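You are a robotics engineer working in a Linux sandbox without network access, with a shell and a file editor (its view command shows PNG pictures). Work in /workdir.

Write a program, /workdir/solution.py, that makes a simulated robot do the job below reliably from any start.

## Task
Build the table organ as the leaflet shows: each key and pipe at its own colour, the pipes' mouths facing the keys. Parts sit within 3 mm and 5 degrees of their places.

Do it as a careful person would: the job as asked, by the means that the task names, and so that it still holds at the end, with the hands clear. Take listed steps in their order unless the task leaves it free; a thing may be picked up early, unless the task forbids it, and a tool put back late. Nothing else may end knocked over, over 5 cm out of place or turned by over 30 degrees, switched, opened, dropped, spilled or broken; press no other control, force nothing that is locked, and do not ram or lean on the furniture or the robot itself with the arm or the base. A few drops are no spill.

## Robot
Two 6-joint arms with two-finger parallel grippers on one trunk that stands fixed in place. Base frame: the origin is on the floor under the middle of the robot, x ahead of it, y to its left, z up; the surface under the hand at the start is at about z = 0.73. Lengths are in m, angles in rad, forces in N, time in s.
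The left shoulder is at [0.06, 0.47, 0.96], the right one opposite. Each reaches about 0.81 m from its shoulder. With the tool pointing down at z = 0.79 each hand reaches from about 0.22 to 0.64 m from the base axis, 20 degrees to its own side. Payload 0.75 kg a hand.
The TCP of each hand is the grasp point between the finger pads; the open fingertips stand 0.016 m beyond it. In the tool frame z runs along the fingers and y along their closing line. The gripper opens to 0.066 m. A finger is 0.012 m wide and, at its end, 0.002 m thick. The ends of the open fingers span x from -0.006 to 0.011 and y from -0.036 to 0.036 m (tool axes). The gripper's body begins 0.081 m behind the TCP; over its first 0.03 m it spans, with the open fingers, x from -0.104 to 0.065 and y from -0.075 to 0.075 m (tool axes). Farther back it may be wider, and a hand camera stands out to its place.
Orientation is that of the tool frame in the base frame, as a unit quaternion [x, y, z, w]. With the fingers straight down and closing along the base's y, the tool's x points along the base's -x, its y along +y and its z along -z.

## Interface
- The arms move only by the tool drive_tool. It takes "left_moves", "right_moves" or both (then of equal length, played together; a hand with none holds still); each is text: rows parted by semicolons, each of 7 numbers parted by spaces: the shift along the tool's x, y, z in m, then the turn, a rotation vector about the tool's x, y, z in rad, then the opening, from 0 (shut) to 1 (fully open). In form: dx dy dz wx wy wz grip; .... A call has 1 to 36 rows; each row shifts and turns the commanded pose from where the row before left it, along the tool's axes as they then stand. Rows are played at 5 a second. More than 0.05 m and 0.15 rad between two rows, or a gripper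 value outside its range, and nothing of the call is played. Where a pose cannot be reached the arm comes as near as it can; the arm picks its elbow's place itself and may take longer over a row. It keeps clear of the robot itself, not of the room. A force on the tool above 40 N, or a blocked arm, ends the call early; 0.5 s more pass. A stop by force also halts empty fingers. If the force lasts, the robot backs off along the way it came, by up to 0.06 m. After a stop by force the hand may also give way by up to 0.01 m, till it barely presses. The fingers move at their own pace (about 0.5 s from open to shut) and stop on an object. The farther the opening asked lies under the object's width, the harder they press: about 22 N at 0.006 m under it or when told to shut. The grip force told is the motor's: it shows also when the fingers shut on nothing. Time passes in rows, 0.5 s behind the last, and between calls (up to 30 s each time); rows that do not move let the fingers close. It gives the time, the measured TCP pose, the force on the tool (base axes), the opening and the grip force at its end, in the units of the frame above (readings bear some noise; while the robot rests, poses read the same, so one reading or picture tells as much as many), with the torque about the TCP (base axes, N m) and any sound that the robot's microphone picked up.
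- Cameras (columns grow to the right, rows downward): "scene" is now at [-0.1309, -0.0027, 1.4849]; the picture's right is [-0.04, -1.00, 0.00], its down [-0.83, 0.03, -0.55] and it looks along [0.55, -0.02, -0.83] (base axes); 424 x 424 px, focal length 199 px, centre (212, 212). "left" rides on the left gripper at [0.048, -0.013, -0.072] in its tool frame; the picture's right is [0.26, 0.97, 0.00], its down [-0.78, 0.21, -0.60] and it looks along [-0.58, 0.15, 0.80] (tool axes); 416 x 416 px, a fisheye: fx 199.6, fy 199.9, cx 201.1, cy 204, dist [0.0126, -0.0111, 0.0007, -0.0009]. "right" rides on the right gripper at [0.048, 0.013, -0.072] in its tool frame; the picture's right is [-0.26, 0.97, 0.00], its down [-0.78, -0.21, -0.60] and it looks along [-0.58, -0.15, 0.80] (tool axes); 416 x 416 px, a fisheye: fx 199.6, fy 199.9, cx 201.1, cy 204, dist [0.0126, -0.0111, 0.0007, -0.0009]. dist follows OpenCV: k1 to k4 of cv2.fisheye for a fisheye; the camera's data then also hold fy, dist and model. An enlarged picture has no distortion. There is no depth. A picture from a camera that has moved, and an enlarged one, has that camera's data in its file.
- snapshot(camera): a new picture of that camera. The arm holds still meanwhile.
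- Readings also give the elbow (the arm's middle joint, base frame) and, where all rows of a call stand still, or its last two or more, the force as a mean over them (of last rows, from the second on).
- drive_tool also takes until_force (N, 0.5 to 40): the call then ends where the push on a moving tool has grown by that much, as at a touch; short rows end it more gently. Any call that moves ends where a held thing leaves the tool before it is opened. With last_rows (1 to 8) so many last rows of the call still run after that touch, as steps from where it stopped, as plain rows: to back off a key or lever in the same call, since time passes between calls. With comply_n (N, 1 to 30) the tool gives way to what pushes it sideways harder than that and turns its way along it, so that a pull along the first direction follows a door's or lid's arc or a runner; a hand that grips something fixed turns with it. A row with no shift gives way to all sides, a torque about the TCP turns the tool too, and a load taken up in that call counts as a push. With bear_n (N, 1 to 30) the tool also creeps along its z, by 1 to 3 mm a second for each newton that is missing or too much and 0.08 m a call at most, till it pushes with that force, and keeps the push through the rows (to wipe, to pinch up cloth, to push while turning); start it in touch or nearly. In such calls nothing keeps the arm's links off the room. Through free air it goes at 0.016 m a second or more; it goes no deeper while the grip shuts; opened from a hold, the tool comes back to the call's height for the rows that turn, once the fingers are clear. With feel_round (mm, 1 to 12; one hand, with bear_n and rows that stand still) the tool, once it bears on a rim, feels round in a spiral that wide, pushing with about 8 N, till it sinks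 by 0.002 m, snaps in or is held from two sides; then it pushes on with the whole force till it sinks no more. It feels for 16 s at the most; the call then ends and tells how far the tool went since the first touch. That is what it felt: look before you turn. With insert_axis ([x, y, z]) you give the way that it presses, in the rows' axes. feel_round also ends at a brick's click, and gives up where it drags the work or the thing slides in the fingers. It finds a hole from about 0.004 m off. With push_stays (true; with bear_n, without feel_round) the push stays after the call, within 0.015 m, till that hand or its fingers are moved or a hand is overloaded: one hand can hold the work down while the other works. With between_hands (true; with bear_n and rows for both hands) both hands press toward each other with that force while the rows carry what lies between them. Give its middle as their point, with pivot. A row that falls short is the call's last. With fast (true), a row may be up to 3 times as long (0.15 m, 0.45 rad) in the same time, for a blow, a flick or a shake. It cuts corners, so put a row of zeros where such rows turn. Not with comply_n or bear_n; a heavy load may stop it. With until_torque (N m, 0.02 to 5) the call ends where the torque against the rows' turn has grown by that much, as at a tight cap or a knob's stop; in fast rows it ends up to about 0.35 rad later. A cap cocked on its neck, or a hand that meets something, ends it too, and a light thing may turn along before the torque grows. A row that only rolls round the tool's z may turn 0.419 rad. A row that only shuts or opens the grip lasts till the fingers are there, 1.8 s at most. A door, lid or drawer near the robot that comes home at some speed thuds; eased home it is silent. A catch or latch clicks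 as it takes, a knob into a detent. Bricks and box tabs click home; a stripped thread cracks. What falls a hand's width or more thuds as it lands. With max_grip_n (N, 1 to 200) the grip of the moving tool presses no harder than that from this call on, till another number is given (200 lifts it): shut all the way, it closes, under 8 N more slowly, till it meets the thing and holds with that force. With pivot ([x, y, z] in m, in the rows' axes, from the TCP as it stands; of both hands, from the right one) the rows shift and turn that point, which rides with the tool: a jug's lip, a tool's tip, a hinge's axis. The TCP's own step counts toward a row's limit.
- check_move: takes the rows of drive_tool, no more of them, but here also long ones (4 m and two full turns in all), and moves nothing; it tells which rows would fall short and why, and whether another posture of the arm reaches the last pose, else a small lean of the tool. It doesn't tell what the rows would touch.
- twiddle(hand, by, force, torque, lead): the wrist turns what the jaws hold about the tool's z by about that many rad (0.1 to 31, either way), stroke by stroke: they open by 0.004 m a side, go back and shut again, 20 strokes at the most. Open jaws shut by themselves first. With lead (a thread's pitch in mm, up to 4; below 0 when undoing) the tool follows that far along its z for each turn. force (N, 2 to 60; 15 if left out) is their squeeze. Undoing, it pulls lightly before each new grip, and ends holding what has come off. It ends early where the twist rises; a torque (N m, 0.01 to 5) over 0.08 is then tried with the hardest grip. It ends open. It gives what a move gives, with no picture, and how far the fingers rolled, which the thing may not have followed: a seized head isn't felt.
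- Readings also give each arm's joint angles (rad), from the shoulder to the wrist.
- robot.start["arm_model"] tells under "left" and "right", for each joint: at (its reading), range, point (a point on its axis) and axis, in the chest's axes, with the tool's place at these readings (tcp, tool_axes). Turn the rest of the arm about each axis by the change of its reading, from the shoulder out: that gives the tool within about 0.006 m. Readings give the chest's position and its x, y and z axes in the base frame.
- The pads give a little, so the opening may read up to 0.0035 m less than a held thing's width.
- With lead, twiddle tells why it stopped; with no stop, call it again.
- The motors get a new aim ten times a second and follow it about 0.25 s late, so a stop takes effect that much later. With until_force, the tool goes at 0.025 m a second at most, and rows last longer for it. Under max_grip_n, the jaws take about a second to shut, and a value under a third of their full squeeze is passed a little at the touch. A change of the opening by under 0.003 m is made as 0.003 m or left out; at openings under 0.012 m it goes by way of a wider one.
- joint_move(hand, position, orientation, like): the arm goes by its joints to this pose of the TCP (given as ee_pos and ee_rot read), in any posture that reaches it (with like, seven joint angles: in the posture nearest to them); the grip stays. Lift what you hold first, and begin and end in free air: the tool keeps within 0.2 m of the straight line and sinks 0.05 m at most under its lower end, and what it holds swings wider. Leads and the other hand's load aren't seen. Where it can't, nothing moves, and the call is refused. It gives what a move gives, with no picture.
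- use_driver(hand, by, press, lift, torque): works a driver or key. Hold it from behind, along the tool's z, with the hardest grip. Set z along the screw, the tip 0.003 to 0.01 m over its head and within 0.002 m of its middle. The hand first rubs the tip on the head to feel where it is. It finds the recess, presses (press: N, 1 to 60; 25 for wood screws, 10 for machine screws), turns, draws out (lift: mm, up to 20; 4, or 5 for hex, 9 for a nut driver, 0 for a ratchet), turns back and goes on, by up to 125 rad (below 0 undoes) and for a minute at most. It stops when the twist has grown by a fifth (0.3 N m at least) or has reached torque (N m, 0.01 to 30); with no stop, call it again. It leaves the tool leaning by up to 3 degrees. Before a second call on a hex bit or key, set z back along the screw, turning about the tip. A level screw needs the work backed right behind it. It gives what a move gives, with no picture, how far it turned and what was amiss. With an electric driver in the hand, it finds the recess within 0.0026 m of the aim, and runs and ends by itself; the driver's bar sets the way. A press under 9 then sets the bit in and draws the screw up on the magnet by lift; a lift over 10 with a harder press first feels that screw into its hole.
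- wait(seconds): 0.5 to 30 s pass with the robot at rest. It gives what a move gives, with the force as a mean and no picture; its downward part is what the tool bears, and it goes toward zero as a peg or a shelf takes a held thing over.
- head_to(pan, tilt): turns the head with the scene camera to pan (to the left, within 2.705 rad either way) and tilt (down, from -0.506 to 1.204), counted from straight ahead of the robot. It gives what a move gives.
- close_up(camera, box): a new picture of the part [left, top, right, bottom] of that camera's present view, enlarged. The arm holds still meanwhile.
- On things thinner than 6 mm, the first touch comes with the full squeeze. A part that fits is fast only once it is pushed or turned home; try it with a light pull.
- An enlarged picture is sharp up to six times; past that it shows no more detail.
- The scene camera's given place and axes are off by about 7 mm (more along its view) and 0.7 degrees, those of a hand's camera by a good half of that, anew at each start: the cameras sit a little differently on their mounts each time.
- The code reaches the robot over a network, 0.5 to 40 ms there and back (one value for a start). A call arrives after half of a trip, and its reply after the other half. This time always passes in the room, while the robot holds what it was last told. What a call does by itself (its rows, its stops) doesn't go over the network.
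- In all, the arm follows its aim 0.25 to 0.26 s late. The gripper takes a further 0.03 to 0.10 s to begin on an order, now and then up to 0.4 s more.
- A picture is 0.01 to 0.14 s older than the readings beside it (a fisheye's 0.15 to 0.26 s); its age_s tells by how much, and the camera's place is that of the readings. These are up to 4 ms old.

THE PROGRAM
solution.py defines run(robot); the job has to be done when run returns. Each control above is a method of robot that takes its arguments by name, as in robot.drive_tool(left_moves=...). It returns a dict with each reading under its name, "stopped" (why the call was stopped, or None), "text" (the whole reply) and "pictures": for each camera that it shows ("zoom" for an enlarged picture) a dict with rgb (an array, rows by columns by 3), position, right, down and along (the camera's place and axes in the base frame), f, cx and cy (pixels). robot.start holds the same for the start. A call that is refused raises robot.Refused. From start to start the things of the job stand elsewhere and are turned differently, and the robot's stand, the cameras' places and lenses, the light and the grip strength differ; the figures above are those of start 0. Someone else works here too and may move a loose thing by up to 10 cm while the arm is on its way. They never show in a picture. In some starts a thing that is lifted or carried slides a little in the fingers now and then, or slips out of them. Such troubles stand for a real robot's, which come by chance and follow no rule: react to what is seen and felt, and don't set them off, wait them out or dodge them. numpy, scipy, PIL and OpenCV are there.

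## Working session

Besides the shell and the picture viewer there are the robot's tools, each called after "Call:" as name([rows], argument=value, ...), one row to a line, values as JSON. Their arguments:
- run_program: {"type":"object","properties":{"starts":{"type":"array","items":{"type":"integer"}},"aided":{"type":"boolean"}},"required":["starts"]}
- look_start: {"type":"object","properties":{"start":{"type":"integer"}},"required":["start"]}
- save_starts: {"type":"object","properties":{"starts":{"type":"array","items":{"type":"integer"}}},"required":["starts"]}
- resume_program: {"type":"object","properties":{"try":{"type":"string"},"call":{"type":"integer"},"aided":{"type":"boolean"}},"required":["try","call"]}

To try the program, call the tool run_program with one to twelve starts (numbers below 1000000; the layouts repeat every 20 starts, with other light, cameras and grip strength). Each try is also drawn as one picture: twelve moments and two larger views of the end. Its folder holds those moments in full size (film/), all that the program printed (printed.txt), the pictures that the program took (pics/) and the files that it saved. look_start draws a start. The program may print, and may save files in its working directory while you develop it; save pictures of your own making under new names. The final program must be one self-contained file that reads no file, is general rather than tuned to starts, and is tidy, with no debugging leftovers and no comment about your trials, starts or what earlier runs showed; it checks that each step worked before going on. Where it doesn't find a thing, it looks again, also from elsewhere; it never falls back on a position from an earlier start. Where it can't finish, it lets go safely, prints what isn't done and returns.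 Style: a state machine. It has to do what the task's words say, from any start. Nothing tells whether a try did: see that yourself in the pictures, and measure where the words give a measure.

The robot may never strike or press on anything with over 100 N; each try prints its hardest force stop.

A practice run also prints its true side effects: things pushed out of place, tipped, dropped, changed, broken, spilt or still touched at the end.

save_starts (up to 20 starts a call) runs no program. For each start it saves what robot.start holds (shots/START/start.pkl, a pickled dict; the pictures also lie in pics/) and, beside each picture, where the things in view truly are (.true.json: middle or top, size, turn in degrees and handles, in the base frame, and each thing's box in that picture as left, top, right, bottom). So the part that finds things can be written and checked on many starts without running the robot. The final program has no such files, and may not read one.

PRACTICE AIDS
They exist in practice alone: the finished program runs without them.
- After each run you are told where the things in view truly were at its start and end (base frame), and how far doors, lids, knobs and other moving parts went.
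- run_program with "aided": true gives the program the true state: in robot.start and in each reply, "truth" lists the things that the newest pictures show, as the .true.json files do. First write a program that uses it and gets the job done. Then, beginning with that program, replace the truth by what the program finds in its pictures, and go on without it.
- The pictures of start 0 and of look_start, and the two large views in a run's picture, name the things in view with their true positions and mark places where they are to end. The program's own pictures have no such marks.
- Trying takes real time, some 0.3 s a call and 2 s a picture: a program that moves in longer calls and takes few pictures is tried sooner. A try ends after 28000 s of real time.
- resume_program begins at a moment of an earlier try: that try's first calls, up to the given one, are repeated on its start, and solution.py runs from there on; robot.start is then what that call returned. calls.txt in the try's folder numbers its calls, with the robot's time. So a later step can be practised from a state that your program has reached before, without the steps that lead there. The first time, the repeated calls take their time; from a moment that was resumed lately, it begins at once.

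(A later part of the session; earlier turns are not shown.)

```bash
cd /workdir && cat parts/60_planning.py
```

```text
# ---------------------------------------------------------------- planning

STAND_OFFS = (0.05, 0.08)
HOVER = 0.022
PICK_GAPS = (0.016, 0.011, 0.007)
RELEASE_GAPS = (0.014, 0.009, 0.005)
SWAP_GAP = 0.014
SWAP_COST = 1.1
BODIES_APART = 0.15
DETOUR_COST = 3.0
NO_WAY = (np.inf, None, [])
KEEP_BONUS = 0.5
EXITS = ((0, 0, 0.05), (-0.04, 0, 0.17), (-0.08, 0, 0.03), (0, 0.08, 0.03), (0, -0.08, 0.03))
PARKING = (0.25, 0.62, 1.12)
FREE_TABLE = ((0.27, -0.55), (0.72, 0.55))
EASY_ENOUGH = 2.2
PULLS = np.arange(0.02, 0.25, 0.02)
PULL_SPARE = 0.03
WALL_GAP = 0.007
CHEST_GYRATION = 0.15


def strain(q):
    """How awkward a posture is: a stretched elbow, a straight wrist, a joint near its limit."""
    tight = np.maximum(0, np.maximum(q - HIGHEST, LOWEST - q) + 0.2)
    return 5 * max(0, 0.95 - q[2]) ** 2 + 12 * max(0, 0.55 - abs(q[4])) ** 2 + 8 * (tight ** 2).sum()


def posture_for(side, poses, slack=0.0):
    """The least strained joint angles for a row of nearby poses, with their strain; or None."""
    best = None
    rows = [postures(side, poses[0])]
    if not any(allowed(q, slack * RESERVE) for q in rows[0]):
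        return None
    rows += [postures(side, T) for T in poses[1:]]
    for qs in zip(*rows):
        if all(allowed(q, slack * RESERVE) and abs(q[4]) > 0.25 - 0.1 * slack and np.abs(q - qs[0]).max() < 0.8 + slack / 2 for q in qs):
            cost = max(strain(q) for q in qs)
            if best is None or cost < best[0]:
                best = cost, qs
    return best


def backed(T, distance):
    return T @ shift(z=-distance)


class Hold:
    """An arm's grasp of a part that is at the pose T. Postures: at the part, backed off from it, and raised with it."""

    def __init__(self, arm, grasp, T, qs=(), gap=SWAP_GAP, stand_off=STAND_OFFS[0], cost=0.0):
        self.arm, self.grasp, self.T, self.qs = arm, grasp, T, qs
        self.gap, self.stand_off, self.cost = gap, stand_off, cost


def holds(arms, grasps, T, obstacles, gaps, lift, slack=0.0):
    """The ways in which the arms can hold a part at T, come and go, and raise it by lift. slack is the share of the margins given up."""
    found, keep = [], 1 - slack
    for grasp in grasps:
        tool = T @ grasp.T
        able = [arm for arm in arms if any(allowed(q, slack * RESERVE) for q in postures(arm.side, tool))]
        fingers = finger_points(grasp.width + gaps[0])
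        stand_off = able and next((d for d in STAND_OFFS if obstacles.clearance(apply(backed(tool, d), fingers), 0.01) > 0.007 * keep), 0)
        if not stand_off:
            continue
        leeways = [obstacles.clearance(apply(tool, finger_track(grasp.width + gap, stand_off)), min(gap / 2, 0.005)) for gap in gaps]
        widest = int(np.argmax(leeways))
        for arm in able if leeways[widest] > (0.4 - 2 * slack) * MM else ():
            best = posture_for(arm.side, [tool, backed(tool, stand_off), raised(tool, lift)], slack)
            room = best and min(arm_room(arm.side, q, HAND_POINTS, obstacles, 0.025) for q in best[1])
            if best and room > 0.006 * keep:
                tightness = (1 - room / 0.025) ** 2 + 2 * (1 - leeways[widest] / 0.005) ** 2 + 0.1 * widest + 10 * (stand_off - STAND_OFFS[0])
                found.append(Hold(arm, grasp, T, best[1], gaps[widest], stand_off, best[0] + tightness + grasp.cost / 2))
    return sorted(found, key=lambda h: h.cost)


def careful(found, pipes):
    """Holds, the best first. A pipe that the fingers brush stays leaning, so it costs much to come near one."""
    for hold in found:
        fingers = np.vstack([finger_points(hold.grasp.width + gap) for gap in (0, hold.gap)])
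        hold.cost += 14 * (1 - max(0, pipes.clearance(apply(hold.T @ hold.grasp.T, fingers), 0.006)) / 0.006) ** 2
    return sorted(found, key=lambda h: h.cost)


def room_between(given, taken):
    """The clearance of two hands on one part, also as each of them comes or goes."""
    relative = inv(given.T) @ taken.T
    closed = HAND_BODY.grown(0.012) + finger_boxes(given.width + SWAP_GAP)
    points = np.vstack([finger_points(taken.width + SWAP_GAP), HAND_POINTS])
    return min(closed.clearance(apply(T, points), 0.03) for T in (relative, backed(relative, 0.03), shift(z=0.03) @ relative))


def can_meet(given, taken):
    return np.linalg.norm(given.body - taken.body) > BODIES_APART and room_between(given, taken) > 0.014


def lift_for(part):
    return 0.055 if part.kind == "pipe" else 0.045


def trailed(T, handle, step):
    """The pose of the chest at T after a point of it has been drawn by step over the table."""
    for _ in range(8):
        lever = T[:3, :3] @ handle
        turn = np.cross(lever, step / 8)[2] / (lever @ lever + CHEST_GYRATION ** 2)
        T = shift(*step / 8) @ T @ flat(*handle, turn) @ shift(*-handle)
    return T


class Planner:
    """Chooses grasps, hand-overs and paths."""

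    def __init__(self, scene):
        self.scene = scene
        self.rng = np.random.default_rng(1)
        self.lenses = {side: View(scene.robot.start["pictures"][side], scene.white[side]) for side in SIDES}

    def still(self, *but):
        return self.scene.obstacles(*self.scene.arms, *but)

    def pipes(self, *but):
        return sum((p.boxes() for p in self.scene.parts if p.kind == "pipe" and p not in but), Boxes())

    def picks(self, part, *but, T=None):
        T = part.T if T is None else T
        grasps = part.grasps + (part.spare if tilt_of(T) > 30 * DEG else [])
        return careful(holds(self.scene.arms, grasps, T, self.still(part, *but), PICK_GAPS, lift_for(part)), self.pipes(part, *but))

    def lying_in(self, room, *but):
        """The loose parts that reach into some boxes."""
        return [p for p in self.scene.loose()[1:-1] if p not in but and p.T is not None and room.clearance(apply(p.T, p.surface)) < 0.015]

    def blocker(self, part):
        """A loose part that keeps the hands from this one, or None."""
        if self.picks(part):
            return None
        return next((other for other in self.lying_in(part.boxes().grown(0.04), part) if self.picks(part, other)), None)

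    def places(self, part, arms, grasps, slack=0.0, more_pipes=Boxes()):
        obstacles = self.still(part) + more_pipes
        found = [hold for home in part.homes for hold in
                 holds(arms, grasps, self.scene.chest.T @ home, obstacles, RELEASE_GAPS, part.depth + HOVER, slack)]
        for hold in found:
            hold.cost += np.log1p((self.blur(part, hold) / MM) ** 2)
        return careful(found, self.pipes(part) + more_pipes)

    def first_pipe(self, pipes):
        """Which of some pipes to set in first. Worked out backward: the last is the easiest to add to the others."""
        scene, pipes = self.scene, list(pipes)

        def effort(pipe):
            others = sum((p.shape.boxes.moved(scene.chest.T @ p.homes[0]) for p in pipes if p is not pipe), Boxes())
            near = scene.by_distance(pipe.T[:3, 3])[0]
            places = self.places(pipe, scene.arms, pipe.square, more_pipes=others)
            return min((hold.cost + SWAP_COST * (hold.arm is not near) for hold in places), default=np.inf)

        while len(pipes) > 1:
            pipes.remove(min(pipes[::-1], key=effort))
        return pipes[0]

    def blur(self, part, hold):
        """How badly the hand's camera can tell where the held part's feet are on the chest."""
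        side, chest = hold.arm.side, self.scene.chest
        tool = inv(CAMERA_MOUNTS[side])
        held = tool @ inv(hold.grasp.T)
        base = held @ inv(raised(hold.T, part.depth)) @ chest.T
        fingers = finger_boxes(hold.grasp.width).moved(tool)
        cov = 0
        for shape, T, prior, cover in ((part.shape, held, carried(IN_HAND, inv(hold.grasp.T)), fingers),
                                       (self.scene.shape_of(chest), base, carried(HAND_ERROR, base), fingers + part.shape.boxes.moved(held))):
            line = Outline(self.lenses[side], shape, T, cover, spacing=9.0)
            J = edge_jacobian(self.lenses[side], line, T) * np.sqrt(line.weight * (line.inner != line.outer))[:, None]
            cov += carried(np.linalg.inv(J.T @ J + np.linalg.inv(prior)), inv(T) @ held)
        return max(np.sqrt(np.trace(carried(cov, shift(*foot))[:2, :2])) for foot in part.feet)

    def swap(self, part, giver, given, taker, taken):
        """Where two arms can hold a part at once with these grasps: the giver's and the taker's Hold, or None."""
        if not can_meet(given, taken):
            return None
        middle = (given.T[:3, 3] + taken.T[:3, 3]) / 2
        inward = [np.array([0.3, 0.8 * SIDES[arm.side], -0.5]) for arm in (giver, taker)]
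        facing = Rotation.align_vectors(inward, [given.T[:3, 2], taken.T[:3, 2]])[0]
        obstacles, found = self.still(part), []
        for _ in range(60):
            R = (Rotation.from_rotvec(self.rng.normal(0, (0.3, 0.7, 0.3))) * facing).as_matrix()
            T = pose(R, self.rng.uniform((0.32, -0.12, 0.93), (0.45, 0.12, 1.12)) - R @ middle)
            both = [posture_for(arm.side, [T @ g.T, backed(T @ g.T, 0.06)]) for arm, g in ((giver, given), (taker, taken))]
            if None not in both:
                found.append((both[0][0] + both[1][0] + 3 * (apply(T, middle)[2] - 0.93), T, both[0][1], both[1][1]))
        for cost, T, mine, theirs in sorted(found, key=lambda f: f[0])[:12]:
            limbs = arm_boxes(giver.side, mine[0], given.width).only(slice(-2, None)) + HAND_BODY.grown(-0.005).moved(T @ given.T)
            if (obstacles.clearance(apply(T, part.surface)) > 0.035
                    and all(arm_room(giver.side, q, HAND_POINTS, obstacles, 0.04) > 0.035 for q in mine)
                    and all(arm_room(taker.side, q, HAND_POINTS, obstacles + limbs, 0.04) > 0.035 for q in theirs)):
                cost += 1 - room_between(given, taken) / 0.03 + taken.cost / 2
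                return Hold(giver, given, T, mine, cost=cost), Hold(taker, taken, T, theirs)
        return None

    def swap_toward(self, part, starts, ends):
        """The cheapest way from a start to an end on the other arm: its cost, the start and the hand-over; or None."""
        pairs = [(a.cost + b.cost, a, b) for a in starts for b in ends if a.arm is not b.arm]
        best = None
        for cost, a, b in sorted(pairs, key=lambda pair: pair[0]):
            if best and cost + SWAP_COST > best[0] - 0.5:
                break
            meeting = self.swap(part, a.arm, a.grasp, b.arm, b.grasp)
            if meeting and (best is None or cost + SWAP_COST + meeting[0].cost < best[0]):
                best = cost + SWAP_COST + meeting[0].cost, a, meeting
        return best

    def round_trip(self, part, start, ends):
        """Like swap_toward, by way of the other hand, for the ends on the same arm as the start."""
        arm, helper = start.arm, self.scene.other(start.arm)
        ends = [end for end in ends if end.arm is arm][:8]
        vias = [Hold(helper, grasp, part.T, cost=grasp.cost) for grasp in part.square if can_meet(start.grasp, grasp)]
        for _ in range(4):
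            back = self.swap_toward(part, vias, ends)
            if not back:
                break
            meeting = self.swap(part, arm, start.grasp, helper, back[1].grasp)
            if meeting:
                return start.cost + back[0] + meeting[0].cost + SWAP_COST, start, meeting
            vias.remove(back[1])
        return None

    def cheapest(self, part, starts, ends, best):
        """The cost, the start and the first hand-over of a way to one of the ends that beats the best one so far; else that one."""
        if ends and best[0] > starts[0].cost + ends[0].cost + SWAP_COST:
            best = min(best, self.swap_toward(part, starts, ends) or NO_WAY, key=lambda way: way[0])
        if ends and best[0] > starts[0].cost + ends[0].cost + 2 * SWAP_COST + 1:
            best = min(best, self.round_trip(part, starts[0], ends) or NO_WAY, key=lambda way: way[0])
        return best

    def best_start(self, part, picks, places):
        """The square pick from which a part gets to one of the places most easily, or None."""
        square = [pick for pick in picks if not pick.grasp.leans]
        direct = [(a.cost + b.cost, a, [b]) for a in square for b in places if a.arm is b.arm and a.grasp is b.grasp]
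        return self.cheapest(part, square, places, min(direct + [NO_WAY], key=lambda way: way[0]))[1] if square else None

    def first_hold(self, part):
        """How to pick a part up. If no good grasp leads to its place, it is taken as it comes, to be laid down anew."""
        picks, places = self.picks(part), self.places(part, self.scene.arms, part.square)
        if not picks or not places:
            raise Trouble(f"no hand can reach {'the place of ' if picks else ''}the {part.name}")
        easiest = next((pick for pick in picks if not pick.grasp.leans), None)
        if not easiest or easiest.cost > picks[0].cost + 2 * SWAP_COST:
            return picks[0]
        start = self.best_start(part, picks, places)
        return start if start and start.cost < easiest.cost + DETOUR_COST else easiest

    def next_holds(self, arm):
        """For a held part: its Hold at its place, or the two Holds of a hand-over (perhaps the first of two), or none."""
        part = arm.part
        now = Hold(arm, Grasp(arm.grasp, arm.width, arm.planned.cost), part.T)
        direct = [(hold.cost - KEEP_BONUS, now, [hold]) for hold in self.places(part, [arm], [now.grasp], slack=0.5)]
        best = (direct + [NO_WAY])[0]
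        return (best if best[0] < SWAP_COST else self.cheapest(part, [now], self.places(part, self.scene.arms, part.square), best))[2]

    def free_spots(self, arm, part, grasp, keep_clear):
        """Holds that set a part down between level fingers, as near to a way of resting as the grasp allows."""
        obstacles = self.still(part) + keep_clear
        others, eye = obstacles.only(slice(1, None)), inv(self.scene.head.T)
        cover = self.scene.solids(part, *self.scene.arms).moved(eye)
        ways = [(part.falls, lean) for lean in (0, 25, 50)] if part.kind == "pipe" else [(part.rests, 0), (part.falls, 0)]
        for rests, lean in ways:
            found = []
            for _ in range(8000):
                if len(found) == 40:
                    break
                yaw, spin = self.rng.uniform(-np.pi, np.pi, 2)
                R = Rz(yaw) @ Rx(lean * DEG) @ Rz(spin) @ rests[self.rng.integers(len(rests))].T[:3, :3]
                T = pose(R, (*self.rng.uniform(*FREE_TABLE), TABLE - (part.surface @ R[2]).min()))
                points = apply(T, part.surface)
                on_table = (points[:, :2] > FREE_TABLE[0]).all() and (points[:, :2] < FREE_TABLE[1]).all()
                if (on_table and abs(R[2] @ grasp.T[:3, 1]) < 0.3 and others.clearance(points) > 0.015
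                        and cover.hide(apply(eye, points)).mean() < 0.1):
                    found += holds([arm], [grasp], T, obstacles, PICK_GAPS[:1], lift_for(part))
            if found:
                return sorted(found, key=lambda h: h.cost + apart(h.T, part.T)[0] - 30 * others.clearance(apply(h.T, part.surface)))
        return []

    def resting_place(self, arm, keep_clear):
        """A Hold that sets the held part down, if possible so that it can be taken to its place from there."""
        part = arm.part
        spots = self.free_spots(arm, part, Grasp(arm.grasp, arm.width), keep_clear)
        if not spots:
            raise Trouble(f"there is no room to put the {part.name} down")
        places = self.places(part, self.scene.arms, part.square)
        hopeful = (spot for spot in spots[:20] if places and self.best_start(part, self.picks(part, T=spot.T), places))
        return next(hopeful, spots[0])

    def aside_hold(self, part, keep_clear):
        """How to pick a part up so that it can be set down elsewhere."""
        picks = self.picks(part)
        options = [(pick.cost + spot.cost + 10 * tilt_of(spot.T), pick)
                   for arm in self.scene.arms for pick in [p for p in picks if p.arm is arm][:3]
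                   for spot in self.free_spots(arm, part, pick.grasp.square, keep_clear)[:1]]
        if not options:
            raise Trouble(f"the {part.name} can't be moved out of the way")
        return min(options, key=lambda option: option[0])[1]

    def within_reach(self, chest_T):
        """Whether every part that is still to come can be set in, after the leaflet's earlier steps, with the chest at chest_T."""
        scene, jobs = self.scene, []
        fixed = self.still(scene.chest, *scene.parts) + scene.chest.shape.boxes.moved(chest_T)
        for part in (p for p in scene.parts if p.seat is None):
            earlier = [p for p in scene.parts if p.step < part.step]
            built = sum((p.shape.boxes.moved(chest_T @ p.homes[0]) for p in earlier), self.pipes(part, *earlier))
            jobs.append((part, fixed + built, sum((p.shape.boxes.moved(chest_T @ p.homes[0]) for p in earlier if p.kind == "pipe"), Boxes())))
        return all(any(hold.cost < EASY_ENOUGH for home in part.homes for grasp in part.square for hold in
                       careful(holds(scene.arms, [grasp], chest_T @ home, around, RELEASE_GAPS, part.depth + HOVER), pipes))
                   for part, around, pipes in sorted(jobs, key=lambda job: -(chest_T @ job[0].homes[0])[0, 3]))

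    def wall_holds(self, arms, grasps, T):
        sunk = self.scene.chest.shape.boxes.moved(raised(T, -0.012))
        return holds(arms, grasps, T, self.still(*self.scene.loose()[:-1]) + sunk, (WALL_GAP,), 0.0)

    def pull(self):
        """The chest's Holds at both ends of the shortest pull that brings all places within reach, or else nearest; or None."""
        scene, chest = self.scene, self.scene.chest
        fixed, rim = self.still(chest, *scene.parts), chest.surface[np.abs(chest.surface[:, 2] + 0.02) < 0.015]
        starts, best = self.wall_holds(scene.arms, wall_grasps(), chest.T), None
        for distance in PULLS:
            options = []
            for start, swing in product(starts, (0, -20, 20)):
                handle, line = apply(start.grasp.T, FINGERTIP), Rz(swing * DEG) @ -X
                goal = trailed(chest.T, handle, (distance + PULL_SPARE) * line)
                points = apply(goal, rim)
                if points[:, 0].min() > DECK_SHADOW and fixed.clearance(points) > 0.012:
                    options += [(start.cost + end.cost + abs(swing) / 40, start, end, trailed(chest.T, handle, distance * line))
                                for end in self.wall_holds([start.arm], [start.grasp], goal) if np.abs(end.qs[0] - start.qs[0]).max() < 1.3]
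            for cost, start, end, T in sorted(options, key=lambda option: option[0])[:12]:
                if self.within_reach(T):
                    return start, end
                farthest = apply(T, rim)[:, 0].max() + 0.02 * cost + 0.1 * distance
                if best is None or farthest < best[0]:
                    best = farthest, start, end
        return best and best[1:]

    def route(self, arm, goal, widening=0.12):
        """Joint angles by which an arm and its load get to goal with a berth that widens away from both ends."""
        obstacles, points, start = self.scene.obstacles(arm, arm.part), arm.points(), arm.q
        ends = [(q, arm_room(arm.side, q, points, obstacles, 0.04)) for q in (start, goal)]

        lever = np.linalg.norm(points + HAND * Z, axis=1).max()
        sweep = np.array([0.4 + lever, 0.4 + lever, FOREARM + lever, lever, lever, np.linalg.norm(points[:, :2], axis=1).max()])

        def length(path):
            return (np.abs(np.diff(path, axis=0)) @ sweep).sum()

        def spare(q):
            needed = min(0.03, *(min(room, 0.6 * room) + widening * length([q, end]) - 1e-4 for end, room in ends))
            return arm_room(arm.side, q, points, obstacles, 0.055) - needed

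        def free(a, b):
            if any(spare(a + t * (b - a)) < 0 for t in (1, 0.5, 0.25, 0.75)):
                return False
            t = 0.0
            while t < 1 and (room := spare(a + t * (b - a))) >= 0:
                t += (room + 0.008) / (length([a, b]) + 1e-6)
            return t >= 1

        def exits(q):
            T = tool_at(arm.side, q)
            poses = [backed(T, 0.07), raised(backed(T, 0.05), 0.08)] + [shift(*step) @ T for step in EXITS]
            vias = [v for P in poses for v in postures(arm.side, P) if allowed(v, RESERVE / 2) and np.abs(v - q).max() < 1.2]
            return [[]] + [[v] for v in vias if abs(v[4]) > STRAIGHT_WRIST and free(q, v)]

        if ends[1][1] < -0.004:
            raise Trouble(f"something is where the {arm.side} arm is to go")
        if free(start, goal):
            return [goal]
        outs, ins = [[start] + e for e in exits(start)], [e + [goal] for e in exits(goal)]
        for a, b in sorted(((a, b) for a in outs for b in ins), key=lambda p: length(p[0] + p[1])):
            if free(a[-1], b[0]):
                return a[1:] + b
        for attempt in range(150):
            via = start + self.rng.uniform(0.1, 0.9, 6) * (goal - start) + self.rng.normal(0, 0.15 + attempt / 200, 6)
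            via = partway(start, np.clip(via - (0, 0.3, 0, 0, 0, 0), LOWEST + (0, 0, 0.5, 0, 0, 0), HIGHEST), 1)
            a = next((a for a in outs[::-1] if free(a[-1], via)), None)
            b = a and next((b for b in ins[::-1] if free(via, b[0])), None)
            if b:
                return a[1:] + [via] + b
        if widening > 0.05:
            return self.route(arm, goal, 0.03)
        raise Trouble(f"the {arm.side} arm finds no free way")

    def viewpoint(self, arm, target, tilt, distance, roll=0, swing=0):
        """A free posture from which a hand's camera sees a point beside the fingers, or None."""
        heading = np.arctan2(*(target - shoulder_of(arm.side))[1::-1]) + swing * DEG
        obstacles = self.scene.obstacles(arm)
        for more_tilt, farther in ((0, 0), (12, 0), (0, 0.05), (12, 0.05), (24, 0.05), (12, 0.11), (24, 0.11), (36, 0.11)):
            R = Rz(heading) @ Ry(-(tilt + more_tilt) * DEG) @ DOWN @ Rz(roll * DEG)
            eye = target - (distance + farther) * R @ (-0.3, 0, 0.95)
            best = posture_for(arm.side, [pose(R, eye - R @ arm.mount[:3, 3])])
            if best and arm_room(arm.side, best[1][0], arm.points(), obstacles, 0.05) > 0.045:
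                return best[1][0]
        return None

    def calibration_postures(self, arm):
        """Postures from which a hand's camera sees much of the chest, each unlike the ones before it."""
        chest, view, found = self.scene.chest, copy(self.lenses[arm.side]), []
        for x, tilt, roll, swing in product((-0.09, 0, 0.09), (10, 35), (0, 75, 150, -80), (-30, 0, 30)):
            q = self.viewpoint(arm, apply(chest.T, x * X), tilt, 0.19, roll, swing)
            if q is not None:
                view.T = tool_at(arm.side, q) @ arm.mount
                found.append((q, self.scene.showing(view, chest) * np.exp(-2 * strain(q))))
        chosen = []
        while found and len(chosen) < 8:
            novelty = [min((np.linalg.norm((q - c) * (2, 2, 2, 1, 1.5, 0.35)) for c in chosen), default=1) for q, _ in found]
            chosen.append(found.pop(np.argmax(np.multiply(novelty, [worth for _, worth in found])))[0])
        return chosen
```

```bash
cd /workdir && cat parts/70_skills.py parts/80_job.py
```

```text
# ---------------------------------------------------------------- skills

CALIBRATION_VIEWS = 4
ALIGNED = {"key": 0.8 * MM, "bridge": 0.6 * MM, "pipe": 0.9 * MM}
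MOST_STEPS = 10
EMPTY_GRIP = 0.006
CAUGHT = {"key": 0.004, "bridge": 0.004, "pipe": 0.008}
FEELS = {"key": 0, "bridge": 2, "pipe": 0}
SEATED = {"key": spread((0.6, 0.6, 0.3), (0.2, 0.3, 1.2)), "bridge": spread((0.5, 0.5, 0.3), (0.2, 0.05, 0.15)),
          "pipe": spread(0.4, (0.7, 0.7, 4))}
STUCK = {"key": spread((3, 3, 6), (8, 3, 6)), "bridge": spread((3, 3, 6), (0.2, 1.5, 1)), "pipe": spread((2, 2, 12), (2, 2, 15))}
MOST_OFF, MOST_TURNED = 2.5 * MM, 4 * DEG


def in_place(part, D):
    """Whether a part at D in the chest's frame is in its place."""
    home, points = part.home_near(D), np.vstack([part.feet, part.surface.mean(0)])
    return np.linalg.norm(apply(D, points) - apply(home, points), axis=1).max() < MOST_OFF and apart(home, D)[1] < MOST_TURNED


class Worker:
    """What the robot can do, each step checked by its cameras and readings."""

    def __init__(self, robot):
        self.robot = robot
        self.scene = Scene(robot)
        self.planner = Planner(self.scene)
        self.trying = None

    def shun(self):
        """Makes the grasp that was being tried less attractive, so that in time another one is chosen."""
        if self.trying:
            self.trying.cost += 2.5
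        self.trying = None

    def travel(self, arm, goal):
        arm.follow(self.planner.route(arm, goal))

    def park(self, arm):
        goal = posture_for(arm.side, [pose(DOWN, np.array(PARKING) * (1, -SIDES[arm.side], 1))])[1][0]
        if np.abs(arm.q - goal).max() > 0.15:
            self.travel(arm, goal)

    def calibrate(self):
        """Finds the hand cameras' mounts, the joints' offsets and the head camera's error from views of the chest."""
        scene, chest, sights = self.scene, self.scene.chest, []
        _, before = scene.sight_chest()
        for arm in scene.arms:
            pictures = [self.robot.start["pictures"][arm.side]]
            for q in self.planner.calibration_postures(arm):
                if sum(sight[0] is arm for sight in sights) == CALIBRATION_VIEWS:
                    break
                self.travel(arm, q)
                view = scene.hand_view(arm)
                view.cov = spread(9, 2.8)
                pictures.append(view.picture)
                fit = scene.measure(view, chest, ON_TABLE, least=0.65)
                if fit:
                    sights.append((arm, arm.read, inv(view.T) @ fit.T, fit.cov))
                    scene.fit_offsets(sights)
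            scene.fit_mount(arm, pictures)
            self.park(arm)
        view, fit = scene.sight_chest()
        if apart(before.T, fit.T)[0] > 0.004 or any(sum(s[0] is arm for s in sights) < 2 for arm in scene.arms):
            raise Trouble("the chest has moved or wasn't seen well enough")
        scene.fit_offsets(sights, (view.read, inv(view.T) @ fit.T, fit.cov))

    def look_at(self, target, tilt, distance, swings=(0, -45, 45, -90, 90)):
        """A picture of a point from a hand's camera, or None if neither gets there."""
        for swing, arm in product(swings, self.scene.by_distance(target)):
            q = self.planner.viewpoint(arm, target, tilt, distance, swing=swing)
            if q is not None:
                self.park(self.scene.other(arm))
                self.travel(arm, q)
                return self.scene.hand_view(arm)
        return None

    def look_around(self):
        """Searches with the hands' cameras for what the head's hasn't found: the stand from several sides, then the table."""
        scene = self.scene
        looks = [(np.array([x, y, TABLE]), 15, 0.25) for y in (-0.4, -0.13, 0.13, 0.4) for x in (0.33, 0.56)]
        if scene.stand.T is not None and any(p.T is None and p.kind == "pipe" for p in scene.parts):
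            looks = [(apply(scene.stand.T, 0.12 * Z), 30, 0.22, [swing]) for swing in (0, -50, 50)] + looks
        for look in looks:
            view = scene.missing() and self.look_at(*look)
            if view:
                scene.search(view)

    def close_on(self, hold, part, cov):
        """From the stand-off, steers the fingers round a thing by sight and grips it. Gives the tool's pose on it."""
        arm, scene, grasp = hold.arm, self.scene, hold.grasp.T
        way = None
        for distance in (0.016, 0.0, 0.0, 0.0):
            view = scene.hand_view(arm)
            grasp = inv(scene.identify(view, part, cov)) @ grasp
            fit = scene.measure(view, part, cov)
            if not fit:
                raise Trouble(f"the {part.name} isn't where it was")
            scene.put(part, fit.T)
            goal = part.T @ grasp
            off = inv(arm.T) @ goal
            if way is not None and np.abs(apply(off, FINGERTIP) - FINGERTIP).max() < 1.6 * MM:
                break
            if np.abs(off[:2, 3]).max() > 0.03 or apart(arm.T, goal)[1] > 15 * DEG:
                raise Trouble(f"the {part.name} has moved")
            way = arm.way_along(goal, goal[:3, 2]) if way is None else way
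            arm.approach(backed(goal, distance), goal[:3, 2], way)
        before = inv(part.T) @ arm.T
        arm.grip(0)
        if not -4 * MM < arm.width - hold.grasp.width < 3.5 * MM:
            arm.grip(hold.grasp.width + hold.gap)
            raise Trouble(f"the fingers missed the {part.name}")
        return before

    def take(self, hold, part, cov):
        hold.arm.grasp = self.close_on(hold, part, cov)
        hold.arm.part, hold.arm.planned = part, hold.grasp

    def check_hold(self, arm, view=None):
        """Measures how the part sits in the hand."""
        scene, part, view = self.scene, arm.part, view or self.scene.hand_view(arm)
        if arm.width < EMPTY_GRIP:
            raise Trouble(f"the {part.name} has left the hand")
        arm.grasp = part.squared(arm.grasp)
        part.T, best = arm.T @ inv(arm.grasp), None
        scene.identify(view, part, carried(IN_HAND, inv(arm.grasp)), in_hand=True)
        for cov in (IN_HAND, SLIPPED):
            fit = scene.measure(view, part, carried(cov, inv(arm.grasp)), least=0.36, in_hand=True)
            best = fit if fit and (not best or fit.score > 1.15 * best.score) else best
            if best and best.share > 0.85:
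                break
        if not best:
            raise Trouble(f"the {part.name} isn't in the hand as it should be")
        part.T, arm.grasp = best.T, inv(best.T) @ arm.T
        return best

    def reach_for(self, hold):
        arm, self.trying = hold.arm, hold.grasp
        self.park(self.scene.other(arm))
        self.travel(arm, hold.qs[1])
        arm.grip(hold.grasp.width + hold.gap)

    def pick(self, hold, part):
        arm, part.handled = hold.arm, True
        self.reach_for(hold)
        self.take(hold, part, upright(ON_TABLE, part.T))
        arm.glide(raised(arm.T, lift_for(part)), pace=0.007)
        self.check_hold(arm)

    def let_go(self, hold):
        arm = hold.arm
        arm.part = None
        arm.grip(arm.width + hold.gap)
        arm.glide(backed(arm.T, hold.stand_off), pace=0.01)

    def pull_chest(self, start, end):
        """Slides the chest over the table."""
        arm, chest = start.arm, self.scene.chest
        self.reach_for(start)
        grasp = self.close_on(start, chest, ON_TABLE)
        arm.glide(end.T @ inv(start.T) @ arm.T, pace=0.004)
        self.scene.put(chest, levelled(arm.T @ inv(grasp), TABLE + CHEST_HEIGHT * MM))
        self.let_go(end)

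    def hand_over(self, giving, taking):
        giver, taker, part, self.trying = giving.arm, taking.arm, giving.arm.part, taking.grasp
        self.travel(giver, giving.qs[0])
        self.check_hold(giver)
        taker.grip(taking.grasp.width + taking.gap)
        self.travel(taker, taker.solve(backed(part.T @ taking.grasp.T, taking.stand_off), taking.qs[1]))
        self.take(taking, part, spread(3, 2))
        self.let_go(giving)
        self.check_hold(taker)
        self.park(giver)

    def sight_over_chest(self, arm):
        """The held part's pose in the chest's frame, from the hand's camera and the head's."""
        scene, part, chest = self.scene, arm.part, self.scene.chest
        above, far = scene.sight_chest(apply(part.T, part.surface))
        scene.put(chest, levelled(far.T, TABLE + CHEST_HEIGHT * MM))
        scene.identify(above, part, HAND_ERROR)
        view = scene.hand_view(arm)
        held, near = self.check_hold(arm, view), scene.measure(view, chest, JUST_SEEN)
        D = inv(near.T if near else chest.T) @ held.T
        cov = held.cov + FIT_FLOOR + (carried(near.cov, D) if near else carried(HAND_ERROR, inv(view.T) @ held.T))
        unseen = np.linalg.inv(held.info + np.linalg.inv(carried(SLIPPED, inv(arm.grasp))))
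        second = scene.measure(above, part, 2 * cov + unseen + spread(0.7, 0.2), far.T @ D, in_hand=True)
        if second and second.surprise < 30:
            info = widened(second.info, carried(far.cov, D) + FIT_FLOOR)
            xi = np.linalg.solve(np.linalg.inv(cov) + info, info @ to_twist(inv(far.T @ D) @ second.T))
            D, part.T = D @ from_twist(xi), part.T @ from_twist(held.cov @ np.linalg.solve(cov, xi))
            arm.grasp = inv(part.T) @ arm.T
        return D

    def place(self, hold):
        """Lines the held part up over its place, sets it in and lets go."""
        arm, part, chest, self.trying = hold.arm, hold.arm.part, self.scene.chest, hold.arm.planned
        home = inv(chest.T) @ hold.T

        def tool_for(D, height):
            return part.T @ inv(D) @ raised(home, height) @ arm.grasp

        self.park(self.scene.other(arm))
        self.travel(arm, hold.qs[2])
        way = arm.way_along(raised(hold.T @ arm.grasp, part.depth), -Z)
        for step in range(MOST_STEPS):
            D = self.sight_over_chest(arm)
            if apart(home, D)[1] > 25 * DEG:
                raise Trouble(f"the {part.name} is held the wrong way round")
            miss = apply(D, part.feet) - apply(home, part.feet)
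            aligned = np.abs(miss[:, :2]).max() < ALIGNED[part.kind] * (1 + step / MOST_STEPS)
            if step and aligned and miss[:, 2].max() < part.depth + 0.008:
                break
            arm.approach(tool_for(D, part.depth + (0.005 if step else 0.009)), -Z, way)
        else:
            raise Trouble(f"the {part.name} can't be lined up")
        arm.glide(tool_for(D, -0.002), pace=0.003, way=way)
        for feels_left in range(FEELS[part.kind], -1, -1):
            D = self.sight_over_chest(arm)
            if (apply(D, part.feet) - apply(home, part.feet))[:, 2].max() < CAUGHT[part.kind]:
                break
            if not feels_left:
                raise Trouble(f"the {part.name} doesn't go in")
            arm.feel_in()
        self.let_go(hold)
        part.T = chest.T @ D

    def set_down(self, arm, keep_clear):
        """Puts the held part on a free spot of the table."""
        part = arm.part
        self.park(self.scene.other(arm))
        hold = self.planner.resting_place(arm, keep_clear)
        self.travel(arm, hold.qs[2])
        arm.step(hold.qs[2])
        arm.glide(raised(hold.T, -0.002) @ arm.grasp, pace=0.005)
        self.let_go(hold)
        part.T = hold.T

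    def let_down(self, arm):
        """Lowers the held part onto whatever is under it and lets go."""
        obstacles, points, drop = self.scene.obstacles(arm, arm.part), arm.points(), 0.0
        while obstacles.clearance(apply(raised(arm.T, -drop), points)) > 0.003 and arm.nearby(raised(arm.T, -drop - 0.003), arm.q):
            drop += 0.003
        arm.glide(raised(arm.T, -drop), pace=0.005)
        arm.part = None
        self.withdraw(arm)

    def withdraw(self, arm):
        """Takes a hand clear of whatever it is near: straight up with a load, else straight back."""
        if self.scene.obstacles(arm, arm.part).clearance(apply(arm.T, arm.points())) > 0.025:
            return
        if not arm.part:
            arm.grip(max(arm.opening, arm.width + RELEASE_GAPS[-1]))
        goals = [raised(arm.T, share * (arm.part.depth + 0.012)) if arm.part else backed(arm.T, share * 0.04) for share in (1, 0.6, 0.3)]
        for goal in [goal for goal in goals if arm.nearby(goal, arm.q)][:1]:
            arm.glide(goal, pace=0.005)

    def near_view(self, part):
        view = self.look_at(apply(part.T, part.surface).mean(0), 25, 0.2)
        if not view:
            raise Trouble(f"no hand's camera gets to the {part.name}")
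        return view

    def find_on_chest(self, view, part):
        """The pose in the chest's frame of a part that was set into its place, if the view shows it there or stuck near it."""
        scene = self.scene
        base = scene.measure(view, scene.chest, ON_TABLE)
        if not base:
            return None
        scene.identify(view, part, ON_TABLE)
        home = part.home_near(inv(scene.chest.T) @ part.T)
        if apart(scene.chest.T @ home, part.T)[1] > 45 * DEG:
            return inv(scene.chest.T) @ part.T
        seated, stuck = (scene.measure(view, part, cov[part.kind] + carried(base.cov, home), base.T @ home, 0.6, in_hand=True)
                         for cov in (SEATED, STUCK))
        fit = seated if seated and (not stuck or stuck.score < 1.25 * seated.score) else stuck
        return inv(base.T) @ fit.T if fit else None
# ---------------------------------------------------------------- the job

MOST_SETBACKS = 8
MOST_PULLS = 4
MOST_STATES = 1000


class Job:
    """The state machine. Each state does one step and returns the next state, or None at the end."""

    def __init__(self, robot):
        self.robot, self.worker = robot, Worker(robot)
        self.scene, self.planner = self.worker.scene, self.worker.planner
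        self.part = self.placer = None
        self.lane, self.sought, self.inspected, self.pulls = Boxes(), set(), 0, 0
        self.setbacks = {part: 0 for part in self.scene.parts + [None]}

    @property
    def arm(self):
        """The arm that holds a part, or None."""
        return next((arm for arm in self.scene.arms if arm.part), None)

    def run(self):
        state = self.begin
        for _ in range(MOST_STATES):
            try:
                state = state()
            except (Trouble, self.robot.Refused, ValueError) as trouble:
                self.count(trouble)
                state = self.regain if isinstance(trouble, Astray) else self.recover
            if state is None or self.setbacks[None] >= MOST_SETBACKS:
                break
        self.leave()

    def count(self, trouble):
        """Books a setback on the part at hand, or on the whole job once that part has been given up."""
        print(f"Setback: {trouble}.")
        if self.setbacks[self.part] > MOST_SETBACKS:
            self.part = None
        self.setbacks[self.part] += 1
        self.worker.shun()

    def open(self, thing):
        """Whether a thing hasn't been given up."""
        return self.setbacks.get(thing, 0) < MOST_SETBACKS

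    def begin(self):
        self.scene.aim_head()
        return self.survey

    def survey(self):
        """Finds everything with the head's camera, the hands out of its way."""
        scene = self.scene
        for arm in scene.arms:
            self.worker.park(arm)
        view = scene.overview()
        scene.check(view)
        scene.search(view)
        if scene.chest.T is None:
            self.worker.look_around()
        if scene.chest.T is None:
            raise Trouble("the chest isn't to be seen")
        scene.mark_clutter(view)
        if not scene.calibrated:
            return self.calibrate
        if self.arm:
            return self.carry
        return self.look_around if any(thing is self.part or thing not in self.sought for thing in scene.missing()) else self.arrange

    def calibrate(self):
        self.worker.calibrate()
        for thing in self.scene.loose()[1:]:
            thing.T = None
        return self.survey

    def look_around(self):
        self.sought = set(self.scene.missing())
        self.worker.look_around()
        return self.arrange

    def arrange(self):
        """Pulls the chest nearer if a place on it is out of reach, after laying aside what is in its way."""
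        chest, self.lane = self.scene.chest, Boxes()
        slots_free = not any(part.kind == "bridge" for part in self.scene.riders(chest))
        pull = slots_free and self.pulls < MOST_PULLS and not self.planner.within_reach(chest.T) and self.planner.pull()
        if not pull or self.setbacks[None] > MOST_SETBACKS / 2:
            return self.choose
        self.part = None
        self.lane = sum((chest.shape.boxes.moved(between(pull[0].T, pull[1].T, t)) for t in (0.3, 0.6, 1.0)), Boxes())
        for blocker in self.planner.lying_in(self.lane):
            return self.clear_away(blocker)
        self.pulls += 1
        self.worker.pull_chest(*pull)
        return self.survey

    def clear_away(self, blocker):
        self.worker.pick(self.planner.aside_hold(blocker, self.lane), blocker)
        return self.lay_aside

    def choose(self):
        """Takes up the next part in the leaflet's order. Each finished step of the leaflet is inspected first."""
        parts, self.worker.trying = self.scene.parts, None
        todo = [part for part in parts if part.seat is None and self.open(part)]
        self.part, step = (todo[0], todo[0].step) if todo else (None, parts[-1].step + 1)
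        if step > self.inspected:
            return self.inspect
        self.inspected = step
        pipes = [part for part in todo if part.step == step and part.kind == "pipe"]
        if pipes and all(pipe.T is not None for pipe in pipes):
            self.part = next((pipe for pipe in pipes if pipe.handled), None) or self.planner.first_pipe(pipes)
        if self.part and self.part.T is None:
            raise Trouble(f"the {self.part.name} isn't to be seen")
        return self.part and self.fetch

    def fetch(self):
        scene = self.scene
        known = len(scene.missing())
        scene.check(scene.overview())
        if len(scene.missing()) > known:
            return self.survey
        blocker = self.planner.blocker(self.part)
        if blocker:
            self.lane = self.part.boxes().grown(0.04)
            return self.clear_away(blocker)
        self.worker.pick(self.planner.first_hold(self.part), self.part)
        return self.carry

    def carry(self):
        """Sets the held part in its place, or passes it to the hand that can."""
        arm = self.arm
        if arm.part is not self.part or not self.open(self.part) or arm.planned.leans:
            return self.lay_aside
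        plan = self.planner.next_holds(arm)
        if not plan:
            self.count(f"the {self.part.name} can't be taken to its place as it is held")
            return self.lay_aside
        if len(plan) == 2:
            self.worker.hand_over(*plan)
            return self.carry
        self.placer = arm
        self.worker.place(plan[0])
        return self.verify

    def verify(self):
        """Checks that the part that was let go sits in its place."""
        scene, part, arm = self.scene, self.part, self.placer
        D = self.worker.find_on_chest(scene.hand_view(arm), part)
        if D is None or not in_place(part, D) or part.unsure:
            self.worker.park(arm)
            D = self.worker.find_on_chest(scene.head_view(apply(scene.chest.T, ORGAN)), part)
        self.record(part, D)
        return self.choose

    def record(self, part, D):
        part.T = None if D is None else self.scene.chest.T @ D
        part.seat = D if D is not None and in_place(part, D) else None
        if part.seat is None:
            raise Trouble(f"the {part.name} doesn't sit right")

    def recover(self):
        """After a setback: goes on with what is still in a hand, else looks at the table anew."""
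        self.regain()
        return self.carry if self.arm else self.survey

    def regain(self):
        """Takes the hands clear, and looks at the table anew."""
        for arm in sorted(self.scene.arms, key=lambda a: a.part is not None):
            arm.settle()
            if arm.part and arm.width < EMPTY_GRIP:
                arm.part.T = arm.part = None
            arm.unlock()
            self.worker.withdraw(arm)
        return self.survey

    def lay_aside(self):
        """Puts down a part that is in the way, is held askew or won't go into its place."""
        self.worker.set_down(self.arm, self.lane)
        return self.survey

    def inspect(self):
        """Looks the organ over with the hands clear. A part that has come out of its place is taken up again."""
        scene, worker = self.scene, self.worker
        for arm in scene.arms:
            worker.park(arm)
        view = scene.head_view(apply(scene.chest.T, ORGAN))
        seated = [part for part in scene.parts if part.seat is not None]
        free = [part for part in seated if self.open(part) and not any(other.locks(part) for other in seated)]
        doubtful = [part for part in free if scene.in_sight(view, part)
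                    and ((D := worker.find_on_chest(view, part)) is None or not in_place(part, D))]
        for self.part in doubtful:
            self.record(self.part, worker.find_on_chest(worker.near_view(self.part), self.part))
        self.inspected += 1
        return self.choose

    def leave(self):
        """Frees the hands as gently as may be, takes them clear and tells what isn't done."""
        for arm in self.scene.arms:
            try:
                if arm.part:
                    self.worker.let_down(arm)
                self.worker.park(arm)
            except (Trouble, self.robot.Refused) as trouble:
                print(f"Setback: {trouble}.")
        undone = [part.name for part in self.scene.parts if part.seat is None]
        print("Not in place: " + ", ".join(undone) + "." if undone else "The organ is built.")


def run(robot):
    Job(robot).run()
```

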